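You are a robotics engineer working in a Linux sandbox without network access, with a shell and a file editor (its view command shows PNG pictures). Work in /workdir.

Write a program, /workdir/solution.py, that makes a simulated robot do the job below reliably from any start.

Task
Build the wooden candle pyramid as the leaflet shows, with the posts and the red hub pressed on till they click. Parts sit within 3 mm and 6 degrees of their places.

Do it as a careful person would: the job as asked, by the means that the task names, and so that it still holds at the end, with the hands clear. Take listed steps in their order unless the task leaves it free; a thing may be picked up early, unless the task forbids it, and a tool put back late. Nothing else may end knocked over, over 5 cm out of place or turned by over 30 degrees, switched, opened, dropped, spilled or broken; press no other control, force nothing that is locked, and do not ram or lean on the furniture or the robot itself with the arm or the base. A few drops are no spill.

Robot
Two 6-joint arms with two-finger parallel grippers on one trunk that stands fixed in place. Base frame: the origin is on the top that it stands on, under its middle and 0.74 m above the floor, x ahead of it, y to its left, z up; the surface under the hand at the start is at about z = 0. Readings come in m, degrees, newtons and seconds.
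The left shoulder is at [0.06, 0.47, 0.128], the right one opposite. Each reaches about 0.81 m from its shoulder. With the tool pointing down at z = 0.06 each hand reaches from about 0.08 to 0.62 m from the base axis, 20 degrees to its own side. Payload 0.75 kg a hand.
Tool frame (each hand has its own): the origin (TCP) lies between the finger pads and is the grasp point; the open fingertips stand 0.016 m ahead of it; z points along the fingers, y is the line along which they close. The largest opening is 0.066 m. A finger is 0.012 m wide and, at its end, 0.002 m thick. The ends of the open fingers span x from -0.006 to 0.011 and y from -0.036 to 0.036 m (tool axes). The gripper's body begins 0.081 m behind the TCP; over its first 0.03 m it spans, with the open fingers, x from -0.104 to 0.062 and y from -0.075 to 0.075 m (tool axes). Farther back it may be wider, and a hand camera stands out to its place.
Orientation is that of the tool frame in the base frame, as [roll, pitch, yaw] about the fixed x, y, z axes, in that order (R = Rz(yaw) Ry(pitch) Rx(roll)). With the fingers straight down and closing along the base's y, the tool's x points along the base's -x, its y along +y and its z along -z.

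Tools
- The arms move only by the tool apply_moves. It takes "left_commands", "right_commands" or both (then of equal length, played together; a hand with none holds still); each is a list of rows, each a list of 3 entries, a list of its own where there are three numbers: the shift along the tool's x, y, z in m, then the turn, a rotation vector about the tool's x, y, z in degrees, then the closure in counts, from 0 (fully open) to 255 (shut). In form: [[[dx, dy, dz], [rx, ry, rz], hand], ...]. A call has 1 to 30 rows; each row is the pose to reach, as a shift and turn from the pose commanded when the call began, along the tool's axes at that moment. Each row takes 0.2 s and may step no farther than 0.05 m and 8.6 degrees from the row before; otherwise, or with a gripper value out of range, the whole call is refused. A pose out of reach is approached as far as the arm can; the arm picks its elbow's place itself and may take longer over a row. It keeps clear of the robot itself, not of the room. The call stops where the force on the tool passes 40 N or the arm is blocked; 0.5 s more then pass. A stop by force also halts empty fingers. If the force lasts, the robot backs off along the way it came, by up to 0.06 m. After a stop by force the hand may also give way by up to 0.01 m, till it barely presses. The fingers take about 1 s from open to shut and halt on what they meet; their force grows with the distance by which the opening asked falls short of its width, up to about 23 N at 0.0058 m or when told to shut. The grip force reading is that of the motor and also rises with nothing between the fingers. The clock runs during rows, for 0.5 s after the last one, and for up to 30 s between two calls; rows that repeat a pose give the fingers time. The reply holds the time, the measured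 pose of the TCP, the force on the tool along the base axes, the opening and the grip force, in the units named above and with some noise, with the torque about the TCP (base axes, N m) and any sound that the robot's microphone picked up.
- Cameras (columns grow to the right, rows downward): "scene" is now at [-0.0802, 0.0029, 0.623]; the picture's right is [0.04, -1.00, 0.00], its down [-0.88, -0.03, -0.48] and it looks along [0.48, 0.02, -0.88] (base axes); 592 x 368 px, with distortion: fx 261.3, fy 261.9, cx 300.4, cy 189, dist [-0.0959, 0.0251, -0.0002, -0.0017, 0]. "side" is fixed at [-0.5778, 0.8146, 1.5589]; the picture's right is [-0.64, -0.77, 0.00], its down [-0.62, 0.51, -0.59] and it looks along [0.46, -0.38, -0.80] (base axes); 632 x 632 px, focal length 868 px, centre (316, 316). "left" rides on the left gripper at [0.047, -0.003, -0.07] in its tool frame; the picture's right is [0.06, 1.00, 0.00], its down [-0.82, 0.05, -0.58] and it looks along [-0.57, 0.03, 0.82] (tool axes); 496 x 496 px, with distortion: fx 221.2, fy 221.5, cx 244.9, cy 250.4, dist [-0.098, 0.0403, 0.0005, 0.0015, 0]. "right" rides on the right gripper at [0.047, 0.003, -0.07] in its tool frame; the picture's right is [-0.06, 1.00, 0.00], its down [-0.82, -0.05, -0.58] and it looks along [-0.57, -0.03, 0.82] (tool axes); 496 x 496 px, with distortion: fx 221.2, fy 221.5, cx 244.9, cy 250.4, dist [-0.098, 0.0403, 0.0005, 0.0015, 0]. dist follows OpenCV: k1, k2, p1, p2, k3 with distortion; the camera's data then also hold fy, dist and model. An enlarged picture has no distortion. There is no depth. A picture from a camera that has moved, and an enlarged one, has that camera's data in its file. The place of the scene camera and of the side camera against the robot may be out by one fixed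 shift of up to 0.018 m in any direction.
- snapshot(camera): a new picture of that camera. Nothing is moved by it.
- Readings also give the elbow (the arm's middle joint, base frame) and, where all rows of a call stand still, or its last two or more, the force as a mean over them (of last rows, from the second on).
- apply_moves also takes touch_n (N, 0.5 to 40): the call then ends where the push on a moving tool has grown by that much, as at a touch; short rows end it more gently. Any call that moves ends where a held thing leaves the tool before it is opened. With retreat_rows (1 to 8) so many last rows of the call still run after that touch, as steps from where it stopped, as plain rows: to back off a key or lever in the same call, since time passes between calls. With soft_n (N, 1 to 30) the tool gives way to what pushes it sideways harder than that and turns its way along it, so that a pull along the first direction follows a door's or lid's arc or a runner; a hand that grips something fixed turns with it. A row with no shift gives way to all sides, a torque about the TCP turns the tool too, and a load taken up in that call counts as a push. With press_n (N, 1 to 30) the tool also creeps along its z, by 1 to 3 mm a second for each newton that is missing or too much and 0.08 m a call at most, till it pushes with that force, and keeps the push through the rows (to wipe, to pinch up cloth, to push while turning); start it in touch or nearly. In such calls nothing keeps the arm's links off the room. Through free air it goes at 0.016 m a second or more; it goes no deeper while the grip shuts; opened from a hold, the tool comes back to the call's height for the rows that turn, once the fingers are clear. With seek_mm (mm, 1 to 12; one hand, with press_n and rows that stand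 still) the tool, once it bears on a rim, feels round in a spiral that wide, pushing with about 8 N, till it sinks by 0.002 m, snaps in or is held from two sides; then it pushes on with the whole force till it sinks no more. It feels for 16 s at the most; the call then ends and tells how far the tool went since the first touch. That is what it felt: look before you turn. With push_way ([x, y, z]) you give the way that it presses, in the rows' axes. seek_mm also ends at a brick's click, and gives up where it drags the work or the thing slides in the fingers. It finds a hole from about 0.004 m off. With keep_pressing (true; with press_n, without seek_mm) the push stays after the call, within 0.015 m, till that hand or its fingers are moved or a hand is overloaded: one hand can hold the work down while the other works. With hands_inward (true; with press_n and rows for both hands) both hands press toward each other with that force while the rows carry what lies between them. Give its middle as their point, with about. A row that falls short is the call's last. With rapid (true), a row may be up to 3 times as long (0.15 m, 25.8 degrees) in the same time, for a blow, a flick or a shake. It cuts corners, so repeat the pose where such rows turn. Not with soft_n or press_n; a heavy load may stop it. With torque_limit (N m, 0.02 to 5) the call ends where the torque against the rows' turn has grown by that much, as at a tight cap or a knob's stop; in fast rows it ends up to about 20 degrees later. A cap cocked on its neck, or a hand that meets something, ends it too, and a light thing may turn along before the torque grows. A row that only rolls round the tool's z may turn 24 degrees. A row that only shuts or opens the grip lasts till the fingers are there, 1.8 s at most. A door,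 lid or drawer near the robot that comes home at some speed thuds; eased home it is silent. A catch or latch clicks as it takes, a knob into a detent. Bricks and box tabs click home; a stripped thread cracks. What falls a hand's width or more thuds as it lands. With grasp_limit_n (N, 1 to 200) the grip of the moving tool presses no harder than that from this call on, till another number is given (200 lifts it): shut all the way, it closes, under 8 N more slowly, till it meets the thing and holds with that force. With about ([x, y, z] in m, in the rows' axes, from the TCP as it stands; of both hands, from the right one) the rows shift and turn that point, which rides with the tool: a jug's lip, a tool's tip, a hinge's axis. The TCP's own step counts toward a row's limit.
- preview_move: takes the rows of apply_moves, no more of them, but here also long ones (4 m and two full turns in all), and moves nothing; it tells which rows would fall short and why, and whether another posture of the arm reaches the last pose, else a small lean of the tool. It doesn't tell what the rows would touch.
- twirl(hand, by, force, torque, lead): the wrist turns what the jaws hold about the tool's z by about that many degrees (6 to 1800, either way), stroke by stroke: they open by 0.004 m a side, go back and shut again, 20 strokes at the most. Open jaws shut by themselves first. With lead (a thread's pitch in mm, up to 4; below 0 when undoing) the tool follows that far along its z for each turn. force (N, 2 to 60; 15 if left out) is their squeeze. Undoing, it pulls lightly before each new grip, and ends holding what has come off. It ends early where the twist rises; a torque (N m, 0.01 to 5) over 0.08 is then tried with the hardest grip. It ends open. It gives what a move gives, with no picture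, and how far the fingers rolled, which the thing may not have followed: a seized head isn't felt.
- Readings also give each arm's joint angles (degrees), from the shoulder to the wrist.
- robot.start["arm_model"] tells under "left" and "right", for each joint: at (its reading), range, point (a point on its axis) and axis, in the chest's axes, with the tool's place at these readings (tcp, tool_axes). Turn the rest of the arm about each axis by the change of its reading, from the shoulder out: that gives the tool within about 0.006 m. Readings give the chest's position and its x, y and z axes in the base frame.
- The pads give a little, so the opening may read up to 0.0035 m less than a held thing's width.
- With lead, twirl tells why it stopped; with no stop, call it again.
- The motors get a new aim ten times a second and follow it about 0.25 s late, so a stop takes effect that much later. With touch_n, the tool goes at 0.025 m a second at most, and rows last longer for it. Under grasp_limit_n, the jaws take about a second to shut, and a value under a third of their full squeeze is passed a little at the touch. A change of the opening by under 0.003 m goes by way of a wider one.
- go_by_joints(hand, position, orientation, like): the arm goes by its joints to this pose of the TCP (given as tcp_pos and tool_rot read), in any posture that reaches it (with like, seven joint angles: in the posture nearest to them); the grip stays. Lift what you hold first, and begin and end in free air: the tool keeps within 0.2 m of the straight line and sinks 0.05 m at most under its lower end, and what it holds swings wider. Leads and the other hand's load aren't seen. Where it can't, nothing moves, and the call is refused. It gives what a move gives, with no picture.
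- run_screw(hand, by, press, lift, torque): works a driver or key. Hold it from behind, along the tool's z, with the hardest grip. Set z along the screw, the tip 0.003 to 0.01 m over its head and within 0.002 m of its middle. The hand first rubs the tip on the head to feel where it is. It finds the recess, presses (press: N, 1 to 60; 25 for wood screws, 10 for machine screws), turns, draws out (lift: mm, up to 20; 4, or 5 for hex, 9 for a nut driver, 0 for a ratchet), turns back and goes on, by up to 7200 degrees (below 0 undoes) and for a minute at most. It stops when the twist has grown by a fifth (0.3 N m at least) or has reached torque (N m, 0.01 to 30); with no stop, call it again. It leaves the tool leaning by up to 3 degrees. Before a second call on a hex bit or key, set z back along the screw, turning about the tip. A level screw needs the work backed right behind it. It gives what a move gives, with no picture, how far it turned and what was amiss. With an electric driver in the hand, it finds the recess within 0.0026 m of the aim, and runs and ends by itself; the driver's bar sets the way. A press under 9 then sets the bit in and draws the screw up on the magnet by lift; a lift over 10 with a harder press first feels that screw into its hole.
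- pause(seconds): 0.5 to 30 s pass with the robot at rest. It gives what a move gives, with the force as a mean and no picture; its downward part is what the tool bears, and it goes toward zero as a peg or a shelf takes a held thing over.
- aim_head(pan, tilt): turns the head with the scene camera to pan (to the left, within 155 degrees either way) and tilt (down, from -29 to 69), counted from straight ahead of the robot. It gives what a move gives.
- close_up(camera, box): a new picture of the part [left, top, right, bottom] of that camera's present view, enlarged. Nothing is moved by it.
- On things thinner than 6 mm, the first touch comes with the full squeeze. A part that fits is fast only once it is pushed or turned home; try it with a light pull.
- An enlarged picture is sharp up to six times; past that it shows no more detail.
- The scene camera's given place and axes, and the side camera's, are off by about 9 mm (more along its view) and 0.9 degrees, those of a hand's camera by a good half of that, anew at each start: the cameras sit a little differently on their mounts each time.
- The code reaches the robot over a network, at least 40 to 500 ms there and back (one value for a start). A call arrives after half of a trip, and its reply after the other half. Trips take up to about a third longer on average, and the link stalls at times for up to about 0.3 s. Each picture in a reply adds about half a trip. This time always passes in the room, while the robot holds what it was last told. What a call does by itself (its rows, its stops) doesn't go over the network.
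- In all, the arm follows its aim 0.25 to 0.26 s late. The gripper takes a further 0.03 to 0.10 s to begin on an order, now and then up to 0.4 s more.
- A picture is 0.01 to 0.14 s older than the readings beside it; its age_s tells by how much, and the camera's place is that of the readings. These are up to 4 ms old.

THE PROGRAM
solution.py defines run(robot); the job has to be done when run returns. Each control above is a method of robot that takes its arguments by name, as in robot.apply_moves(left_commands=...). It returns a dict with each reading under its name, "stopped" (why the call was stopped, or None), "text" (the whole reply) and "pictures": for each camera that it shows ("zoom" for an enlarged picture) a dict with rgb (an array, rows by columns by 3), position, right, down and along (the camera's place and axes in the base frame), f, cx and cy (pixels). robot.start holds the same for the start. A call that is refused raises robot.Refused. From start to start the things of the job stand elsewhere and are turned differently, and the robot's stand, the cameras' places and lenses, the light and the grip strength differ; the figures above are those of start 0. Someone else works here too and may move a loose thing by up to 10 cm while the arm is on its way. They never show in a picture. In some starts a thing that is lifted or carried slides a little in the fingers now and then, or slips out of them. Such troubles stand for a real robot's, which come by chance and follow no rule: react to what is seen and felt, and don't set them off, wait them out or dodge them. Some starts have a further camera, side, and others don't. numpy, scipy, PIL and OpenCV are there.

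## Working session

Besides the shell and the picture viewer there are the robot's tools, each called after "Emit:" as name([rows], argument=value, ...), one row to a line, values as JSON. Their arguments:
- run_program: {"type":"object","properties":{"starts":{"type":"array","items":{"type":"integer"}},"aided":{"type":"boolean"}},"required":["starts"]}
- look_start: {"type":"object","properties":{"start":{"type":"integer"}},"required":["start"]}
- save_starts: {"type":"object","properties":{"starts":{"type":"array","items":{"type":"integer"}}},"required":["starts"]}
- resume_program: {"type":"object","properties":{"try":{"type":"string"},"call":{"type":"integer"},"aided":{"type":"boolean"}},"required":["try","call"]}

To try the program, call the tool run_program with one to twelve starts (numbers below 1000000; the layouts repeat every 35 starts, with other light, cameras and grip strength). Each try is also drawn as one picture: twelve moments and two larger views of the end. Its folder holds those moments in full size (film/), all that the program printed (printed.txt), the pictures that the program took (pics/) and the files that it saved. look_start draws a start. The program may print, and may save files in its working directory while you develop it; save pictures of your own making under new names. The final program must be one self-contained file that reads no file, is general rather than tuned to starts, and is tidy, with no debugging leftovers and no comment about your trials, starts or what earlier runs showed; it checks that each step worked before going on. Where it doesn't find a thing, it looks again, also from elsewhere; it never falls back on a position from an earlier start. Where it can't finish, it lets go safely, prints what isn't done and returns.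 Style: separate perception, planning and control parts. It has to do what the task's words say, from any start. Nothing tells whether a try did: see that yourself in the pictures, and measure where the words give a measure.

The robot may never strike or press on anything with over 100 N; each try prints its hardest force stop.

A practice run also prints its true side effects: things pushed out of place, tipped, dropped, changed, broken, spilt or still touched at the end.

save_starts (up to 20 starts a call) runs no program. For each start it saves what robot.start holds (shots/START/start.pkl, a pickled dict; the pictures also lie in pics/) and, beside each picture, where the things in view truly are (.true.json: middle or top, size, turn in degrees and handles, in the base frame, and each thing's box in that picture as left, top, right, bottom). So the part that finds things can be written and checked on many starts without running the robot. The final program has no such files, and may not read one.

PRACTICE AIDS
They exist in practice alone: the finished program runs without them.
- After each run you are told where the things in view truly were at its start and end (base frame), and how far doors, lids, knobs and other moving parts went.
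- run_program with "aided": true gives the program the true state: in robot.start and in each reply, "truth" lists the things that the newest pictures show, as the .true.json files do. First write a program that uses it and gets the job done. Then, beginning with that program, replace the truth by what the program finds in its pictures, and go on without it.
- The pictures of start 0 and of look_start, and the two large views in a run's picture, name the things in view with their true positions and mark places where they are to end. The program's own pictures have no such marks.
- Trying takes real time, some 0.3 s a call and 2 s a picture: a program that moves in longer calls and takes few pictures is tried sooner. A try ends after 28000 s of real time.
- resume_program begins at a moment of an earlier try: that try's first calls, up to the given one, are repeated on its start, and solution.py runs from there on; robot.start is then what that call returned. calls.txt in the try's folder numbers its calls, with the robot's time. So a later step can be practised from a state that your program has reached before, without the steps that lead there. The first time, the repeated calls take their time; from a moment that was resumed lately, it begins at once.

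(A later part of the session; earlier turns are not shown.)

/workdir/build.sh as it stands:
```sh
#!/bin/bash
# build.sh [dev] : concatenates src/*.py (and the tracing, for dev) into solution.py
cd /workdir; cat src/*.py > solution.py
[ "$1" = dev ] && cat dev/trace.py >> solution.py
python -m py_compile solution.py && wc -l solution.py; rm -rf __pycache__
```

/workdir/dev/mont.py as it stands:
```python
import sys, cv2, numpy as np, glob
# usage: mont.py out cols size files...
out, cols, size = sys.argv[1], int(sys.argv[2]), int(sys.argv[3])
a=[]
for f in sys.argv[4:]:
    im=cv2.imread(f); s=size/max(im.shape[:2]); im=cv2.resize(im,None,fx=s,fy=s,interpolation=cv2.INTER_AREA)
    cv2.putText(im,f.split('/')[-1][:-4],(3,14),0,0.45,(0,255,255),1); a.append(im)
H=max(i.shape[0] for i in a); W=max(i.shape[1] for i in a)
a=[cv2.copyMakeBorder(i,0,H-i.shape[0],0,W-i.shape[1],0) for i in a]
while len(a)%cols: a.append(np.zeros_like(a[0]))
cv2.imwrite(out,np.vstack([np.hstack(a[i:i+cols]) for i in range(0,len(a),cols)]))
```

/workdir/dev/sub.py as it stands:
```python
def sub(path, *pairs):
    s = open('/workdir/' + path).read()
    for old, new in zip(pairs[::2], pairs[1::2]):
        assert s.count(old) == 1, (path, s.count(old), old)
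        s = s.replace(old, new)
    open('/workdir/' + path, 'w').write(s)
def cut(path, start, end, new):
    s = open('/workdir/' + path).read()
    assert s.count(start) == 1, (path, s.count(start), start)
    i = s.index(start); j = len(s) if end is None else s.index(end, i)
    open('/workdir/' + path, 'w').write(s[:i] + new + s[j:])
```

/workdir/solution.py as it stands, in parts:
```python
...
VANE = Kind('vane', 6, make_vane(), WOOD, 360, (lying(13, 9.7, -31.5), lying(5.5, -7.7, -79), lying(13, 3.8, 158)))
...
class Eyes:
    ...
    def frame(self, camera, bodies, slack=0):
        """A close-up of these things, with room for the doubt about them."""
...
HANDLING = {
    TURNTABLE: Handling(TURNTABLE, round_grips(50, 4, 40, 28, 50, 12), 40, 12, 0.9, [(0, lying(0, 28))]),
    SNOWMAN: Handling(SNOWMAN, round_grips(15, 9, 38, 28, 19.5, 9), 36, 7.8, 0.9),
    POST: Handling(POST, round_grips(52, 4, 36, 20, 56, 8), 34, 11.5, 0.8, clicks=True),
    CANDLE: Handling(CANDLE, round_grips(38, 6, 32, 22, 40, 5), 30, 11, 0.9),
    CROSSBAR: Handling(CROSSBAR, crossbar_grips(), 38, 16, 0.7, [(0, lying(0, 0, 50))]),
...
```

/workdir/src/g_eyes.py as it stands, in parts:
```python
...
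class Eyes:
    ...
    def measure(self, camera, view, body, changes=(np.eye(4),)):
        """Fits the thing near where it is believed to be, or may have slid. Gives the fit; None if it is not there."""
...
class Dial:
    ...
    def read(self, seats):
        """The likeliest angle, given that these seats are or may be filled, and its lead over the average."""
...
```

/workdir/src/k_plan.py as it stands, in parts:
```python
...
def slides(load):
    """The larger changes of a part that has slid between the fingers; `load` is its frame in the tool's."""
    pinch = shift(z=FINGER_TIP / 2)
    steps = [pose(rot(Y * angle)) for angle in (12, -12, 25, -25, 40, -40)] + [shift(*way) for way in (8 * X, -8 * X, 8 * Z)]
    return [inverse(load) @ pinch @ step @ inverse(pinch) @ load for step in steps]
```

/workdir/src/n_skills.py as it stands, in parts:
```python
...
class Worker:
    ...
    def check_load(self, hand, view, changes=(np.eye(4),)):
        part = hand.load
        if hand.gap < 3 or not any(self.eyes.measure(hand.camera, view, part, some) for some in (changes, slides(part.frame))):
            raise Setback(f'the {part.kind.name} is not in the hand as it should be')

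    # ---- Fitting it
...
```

```bash
cd /workdir; python dev/mont.py /tmp/a.png 3 500 runs/029_start8/fits/{243,244,245,246,247,248}.jpg; ./build.sh; python - <<'E'
import sys; sys.path.insert(0,'/workdir')
from solution import *
for i,g in enumerate(HANDLING[VANE].grips[:14]): print(i,round(g.cost,2),g.gap,g.spare,g.frame[:3,3].round(1),'z',g.frame[:3,2].round(2),'y',g.frame[:3,1].round(2))
E
grep -h "PICK vane" runs/02[789]_start*/log.txt | grep "spare True" | awk '{print $9}' | sort | uniq -c
```

```text
2510 solution.py
0 1.0 22 False [ 1.8 -0.  19.6] z [-0.17  0.   -0.98] y [-0. -1.  0.]
1 0.17 22 False [ 4.6 -0.  19.2] z [-0.34  0.   -0.94] y [-0. -1.  0.]
2 0.67 22 False [ 7.3 -0.  18.4] z [-0.5   0.   -0.87] y [-0. -1.  0.]
3 1.5 22 True [ 9.8 -0.  17. ] z [-0.64  0.   -0.77] y [-0. -1.  0.]
4 1.0 24 True [13.7  0.  18.2] z [ 0.17  0.   -0.98] y [0. 1. 0.]
5 1.5 24 True [13.8 -3.2 17.1] z [ 0.17  0.25 -0.95] y [0.   0.97 0.26]
6 2.0 24 True [14.  -5.8 15.2] z [ 0.17  0.49 -0.85] y [0.   0.87 0.5 ]
7 2.5 24 True [14.1 -7.7 12.8] z [ 0.17  0.7  -0.7 ] y [0.   0.71 0.71]
8 2.0 24 True [ 14.  -10.1  10.9] z [ 0.17  0.85 -0.49] y [0.   0.5  0.87]
9 1.5 24 True [ 13.8 -12.    8.3] z [ 0.17  0.95 -0.25] y [0.   0.26 0.97]
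10 1.0 24 True [ 13.7 -13.1   5.1] z [ 0.17  0.98 -0.  ] y [0. 0. 1.]
11 1.5 24 True [ 13.8 -12.    1.9] z [0.17 0.95 0.25] y [ 0.   -0.26  0.97]
12 2.0 24 True [ 14.  -10.1  -0.7] z [0.17 0.85 0.49] y [ 0.   -0.5   0.87]
13 2.5 24 True [14.1 -7.7 -2.6] z [0.17 0.7  0.7 ] y [ 0.   -0.71  0.71]
      2 100
      2 101
      1 102
      2 126
      1 148
      1 176
      1 177
     18 178
      3 179
      2 181
      1 198
      3 228
      2 229
      1 31
      3 32
      1 33
      1 5
     11 54
     34 6
      3 8
      1 80
      2 99
```

View /tmp/a.png

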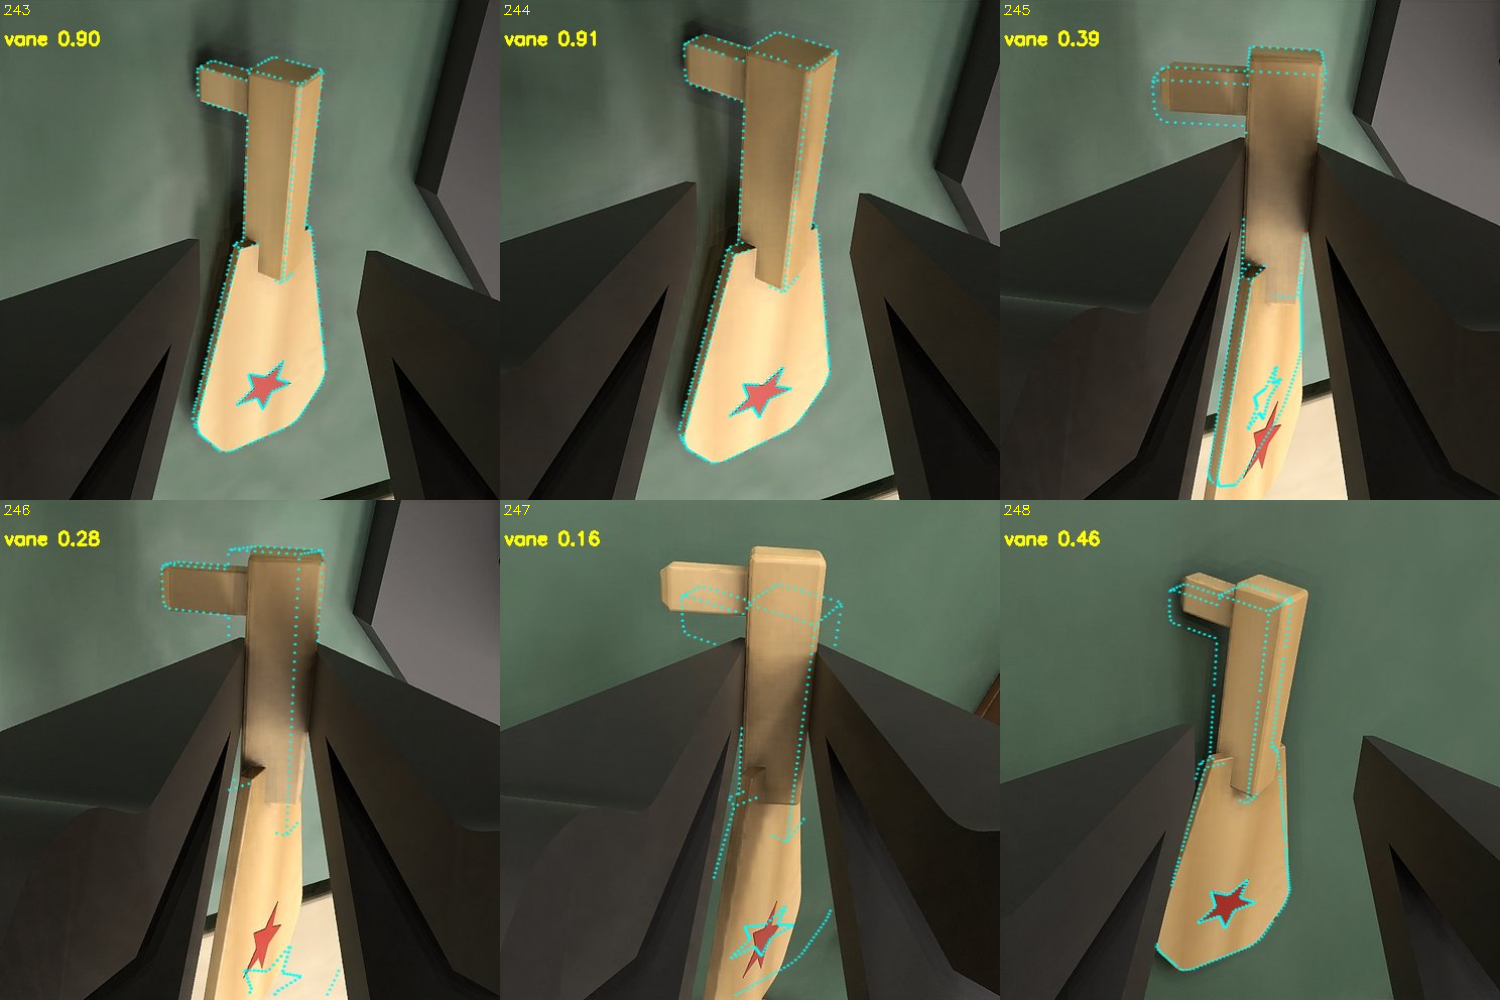

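```bash
cd /workdir; python - <<'E'
exec(open('/workdir/dev/sub.py').read())
sub('src/n_skills.py',
"""        part = hand.load
        if hand.gap < 3 or not any(self.eyes.measure(hand.camera, view, part, some) for some in (changes, slides(part.frame))):
""","""        part = hand.load
        further = [change @ slide for change in changes for slide in slides(part.frame @ change)]
        if hand.gap < 3 or not any(self.eyes.measure(hand.camera, view, part, some) for some in (changes, further)):
""")
E
./build.sh dev; cat src/j_space.py src/e_arm.py | head -240
```

```text
2640 solution.py


# ======================================================================================
# Planning: free space, and routes through it
# ======================================================================================

TOOL = 6
# The robot itself keeps its hands this far off the feet of its arms.
FOOT, FOOT_MARGIN = Solid().turned([(0, 0), (85, 0), (85, 60), (0, 60)], GRIPPER), 24


def bunches(link, points, margins, size=16):
    """Splits a link's points into equal groups of neighbours. A row is: x, y, z, the room to keep, the link."""
    groups, done = [np.c_[points, np.broadcast_to(margins, len(points)), np.full(len(points), link)]], []
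    while groups:
        group = groups.pop()
        if len(group) <= size:
            done.append(np.resize(group, (size, 5)))
        else:
            group = group[np.argsort(group[:, np.ptp(group[:, :3], axis=0).argmax()])]
            groups += np.split(group, [size * -(-len(group) // (2 * size))])
    return np.array(done)


@functools.lru_cache(32)
def arm_bunches(gap):
    tips, whole = make_fingers(gap, False).cloud(4), make_fingers(gap).cloud(9)
    hand = np.vstack([tips, whole[whole[:, 2] < -30.5], PALM.cloud(10)])
    links = [solid.cloud(22) for solid in LINKS]
    links[1] = links[1][links[1][:, 2] > 45]
    return np.vstack([bunches(TOOL, hand, np.interp(hand[:, 2], (-90, -30, 10), (7, 4, 1))),
                      *(bunches(link, links[link], 12) for link in range(1, len(links)))])


def clears_table(tool, gap):
    """Whether the hand, at this pose, stays above the table."""
    rows = arm_bunches(round(gap)).reshape(-1, 5)
    return (rows[:, :3] @ tool[2, :3] + tool[2, 3] - rows[:, 3])[rows[:, 4] == TOOL].min() > 0


class Space:
    """What one arm must keep clear of, with its fingers at a gap and perhaps a load in them.

    Its taboos are the tool poses at which something went wrong before."""

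    def __init__(self, kinematics, shapes, gap, load=None, leeway=0, taboos=()):
        self.kinematics, self.taboos = kinematics, np.reshape(taboos, (-1, 4, 4))
        rows = arm_bunches(round(gap)) if load is None else np.vstack([arm_bunches(round(gap)), bunches(TOOL, load, 1)])
        self.points, self.margins, self.links = rows[..., :3], rows[..., 3] - leeway, rows[:, 0, 4].astype(int)
        self.bare = (self.links == TOOL) & (np.arange(len(rows)) < len(arm_bunches(round(gap))))
        self.middles = (self.points.min(1) + self.points.max(1)) / 2
        self.radii = (np.linalg.norm(self.points - self.middles[:, None], axis=2) + self.margins).max(1)
        self.shapes = [(solid, inverse(frame)) for solid, frame in shapes]
        self.balls = np.array([(*carry(frame, solid.bounds()[0]), solid.bounds()[1]) for solid, frame in shapes])

    def rooms(self, postures, enough):
        """The least spare room of the arm in each posture; below 0 it does not fit."""
        frames = np.stack(self.kinematics.frames(postures), 1)
        places = frames[:, self.links, :3]
        middles = (places[..., :3] @ self.middles[..., None])[..., 0] + places[..., 3]
        least = np.full(len(postures), float(enough))

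        def narrow(distance, posture, bunch):
            close = distance(middles[posture, bunch, None], posture)[:, 0] - self.radii[bunch] < least[posture]
            posture, bunch = posture[close], bunch[close]
            if len(posture):
                place = places[posture, bunch]
                points = self.points[bunch] @ place[..., :3].transpose(0, 2, 1) + place[:, None, :, 3]
                np.minimum.at(least, posture, (distance(points, posture) - self.margins[bunch]).min(1))

        narrow(lambda points, _: points[..., 2], *np.nonzero(middles[..., 2] - self.radii < enough))
        apart = cdist(middles.reshape(-1, 3), self.balls[:, :3]).reshape(*middles.shape[:2], -1)
        near = apart - self.balls[:, 3] - self.radii[:, None] < enough
        for index in np.flatnonzero(near.any((0, 1))):
            solid, inward = self.shapes[index]
            narrow(lambda points, _: solid.distance(carry(inward, points)), *np.nonzero(near[..., index]))
        foot = self.kinematics.shoulder * (1, 1, 0)
        narrow(lambda points, _: FOOT.distance(points - foot) - FOOT_MARGIN,
               *np.nonzero(self.bare & (np.linalg.norm(middles - foot, axis=2) < 200)))
        for link, solid in enumerate(LINKS[:3]):
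            own = frames[:, link]
            narrow(lambda points, posture: solid.distance((points - own[posture, None, :3, 3]) @ own[posture, :3, :3]),
                   *np.nonzero(np.tile(self.links == TOOL, (len(postures), 1))))
        return least

    def dislike(self, tool):
        """How near this pose is to the taboos."""
        apart = (self.taboos - tool)[:, :3] * (2, 2, 2, 0.04)
        return float(np.exp(-(apart ** 2).sum((1, 2))).sum()) if len(apart) else 0.0

    def room(self, joints, enough=25.0):
        return float(self.rooms(np.array([joints]), enough)[0])

    def room_at(self, *tools, enough=25.0):
        """The least room at these tool poses."""
        postures = [self.kinematics.solve(tool) for tool in tools]
        return self.rooms(np.array(postures), enough).min() if all(map(is_sound, postures)) else -np.inf

    def room_along(self, tool, *ways, enough=25.0):
        """The least room at this pose and on straight ways from it."""
        room = self.room_at(tool, enough=enough)
        tools = [moved(tool, way * share) for way in ways for share in np.linspace(0, 1, int(norm(way) / 12) + 2)[1:]]
        return room if room < 0 else self.room_at(*tools, enough=room)

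    def route(self, start, goal, margin, grace=0):
        """Postures from start to goal, joined by straight lines of the joints; None if there are none.

        The margin is less near an end that has less room, and begins to grow at the distance `grace` from it."""
        ends = np.array([start, goal])
        places, spare = self.kinematics.forward(ends)[:, :3, 3], self.rooms(ends, 8.0) - 1

        def clear(postures):
            away = (cdist(self.kinematics.forward(postures)[:, :3, 3], places) - grace).clip(0)
            need = (spare + 0.1 * away).min(1).clip(None, margin)
            return self.rooms(postures, need.max()) >= need

        def joins(first, second):
            postures = np.linspace(first, second, int(joint_travel(second - first) / 12) + 5)[1:-1]
            return clear(postures[::5]).all() and clear(postures).all()

        if joins(start, goal):
            return [goal]
        vias = np.array(self.detours(start, goal) + self.detours(goal, start))
        nodes = np.vstack([ends, vias[clear(vias)]])
        lengths, checked = cdist(nodes * JOINT_LEVERS, nodes * JOINT_LEVERS) + 120, set()
        lengths[0, 1] = lengths[1, 0] = 0
        for _ in range(600):
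            following, path = dijkstra(lengths, indices=1, return_predecessors=True)[1], [0]
            while path[-1] > 1 or len(path) == 1:
                path.append(following[path[-1]])
            if path[-1] < 0:
                break
            for leg in sorted(set(zip(path, path[1:])) - checked):
                if not joins(*nodes[list(leg)]):
                    lengths[leg] = lengths[leg[::-1]] = 0
                    break
                checked.add(leg)
            else:
                return list(nodes[path[1:]])
        return self.route(start, goal, margin, grace + 50) if grace < 100 else None

    def detours(self, joints, other):
        """Postures above and beside this one, and high ones on the way to the other."""
        tool = self.kinematics.forward(joints)
        ways = [Z * up + heading(joints[0] + turn) * aside for up, aside in ((10, 35), (60, 50), (130, 80))
                for turn in range(0, 360, 60)] + [Z * 40, Z * 90, Z * 160, -50 * tool[:3, 2], -110 * tool[:3, 2]]
        vias = [self.kinematics.solve(moved(tool, way)) for way in ways]
        for lean, bend in ((0, 70), (-12, 85), (10, 45), (-10, 55)):
            vias += [np.array([joints[0], lean, bend, 0, 70, twist]) for twist in (joints[5], other[5])]
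        return list(filter(is_sound, vias))


def joint_travel(change):
    """Roughly how far the gripper's points move for this change of the joints."""
    return norm(change * JOINT_LEVERS)


# ======================================================================================
# The arms' kinematics
# ======================================================================================

SIDES = {'left': 1, 'right': -1}
ELBOW = np.array([59.55, 0, 300])
FOREARM, WRIST_TO_TCP = 300, 199.8
JOINT_AXES = (Z, Y, Y, Z, Y, Z)
JOINT_LEVERS = np.array([9, 9, 6, 3.5, 3.5, 2])
JOINT_RANGE = np.array([(-170, 170), (-100, 68), (16, 170), (-170, 170), (8, 122), (-170, 170)])


class Kinematics:
    """One arm. Its joints turn about z, y, y, z, y, z; with all at zero it points straight up."""

    def __init__(self, side):
        self.shoulder = np.array([60, 470 * side, 128.0])
        self.links = np.array([shift(*link) for link in (self.shoulder, 0 * Z, ELBOW, FOREARM * Z, 0 * Z, 0 * Z)])
        self.turns = np.array([np.pad(skew(axis), (0, 1)) for axis in JOINT_AXES])

    def frames(self, joints):
        """The frame after each joint, and last the tool's; for one posture or an array of them."""
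        angles = np.radians(joints)[..., None, None]
        steps = self.links + np.sin(angles) * self.turns + (1 - np.cos(angles)) * (self.turns @ self.turns)
        frames = list(itertools.accumulate(np.moveaxis(steps, -3, 0), np.matmul))
        return frames + [frames[-1] @ shift(z=WRIST_TO_TCP)]

    def forward(self, joints):
        return self.frames(joints)[-1]

    def jacobian(self, joints):
        """The tool's step, in its own axes, for a degree of each joint."""
        *frames, tool = self.frames(joints)
        axes = np.array([frame[:3, :3] @ axis for frame, axis in zip(frames, JOINT_AXES)])
        levers = tool[:3, 3] - np.array([frame[:3, 3] for frame in frames])
        return np.c_[np.radians(np.cross(axes, levers)) @ tool[:3, :3], axes @ tool[:3, :3]].T

    def solve(self, tool, strict=True):
        """The joints for a tool pose, elbow up and wrist bent down. Too far gives None, or else the nearest."""
        wrist = tool[:3, 3] - WRIST_TO_TCP * tool[:3, 2] - self.shoulder
        out, upper = np.hypot(wrist[0], wrist[1]), norm(ELBOW)
        cosine = (out ** 2 + wrist[2] ** 2 - upper ** 2 - FOREARM ** 2) / (2 * upper * FOREARM)
        if abs(cosine) > 1 and strict:
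            return None
        cosine = min(max(cosine, -1), 1)
        bend, offset = np.arccos(cosine), np.arctan2(ELBOW[0], ELBOW[2])
        lean = np.arctan2(out, wrist[2]) - np.arctan2(FOREARM * np.sin(bend), upper + FOREARM * cosine)
        swing, lean, bend = bearing(wrist), np.degrees(lean - offset), np.degrees(bend + offset)
        rest = (rot(Z * swing) @ rot(Y * (lean + bend))).T @ tool[:3, :3]
        roll, nod, twist = bearing(rest[:, 2]), angle_between(rest[:, 2], Z), bearing((-rest[2, 0], rest[2, 1]))
        if nod < 20 and abs(roll) > 120:
            roll, nod, twist = wrap(roll + 180), -nod, wrap(twist + 180)
        return np.array([swing, lean, bend, roll, nod, twist])


def wrist_radius(joints):
    """How far out the wrist is from the axis about which the arm swings."""
    lean, bend = np.radians(joints[1:3])
    return ELBOW[0] * np.cos(lean) + ELBOW[2] * np.sin(lean) + FOREARM * np.sin(lean + bend)


def is_sound(joints):
    """Whether there is such a posture, within the joints' ranges and away from the singular ones."""
    return joints is not None and (joints == joints.clip(*JOINT_RANGE.T)).all() and wrist_radius(joints) > 35


def aimed(yaw, pitch=0.0, roll=0.0):
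    """A tool orientation: fingers down, leaning by pitch toward yaw, with the camera behind them."""
    return rot(Z * yaw) @ rot(Y * (180 - pitch)) @ rot(X * roll)
```

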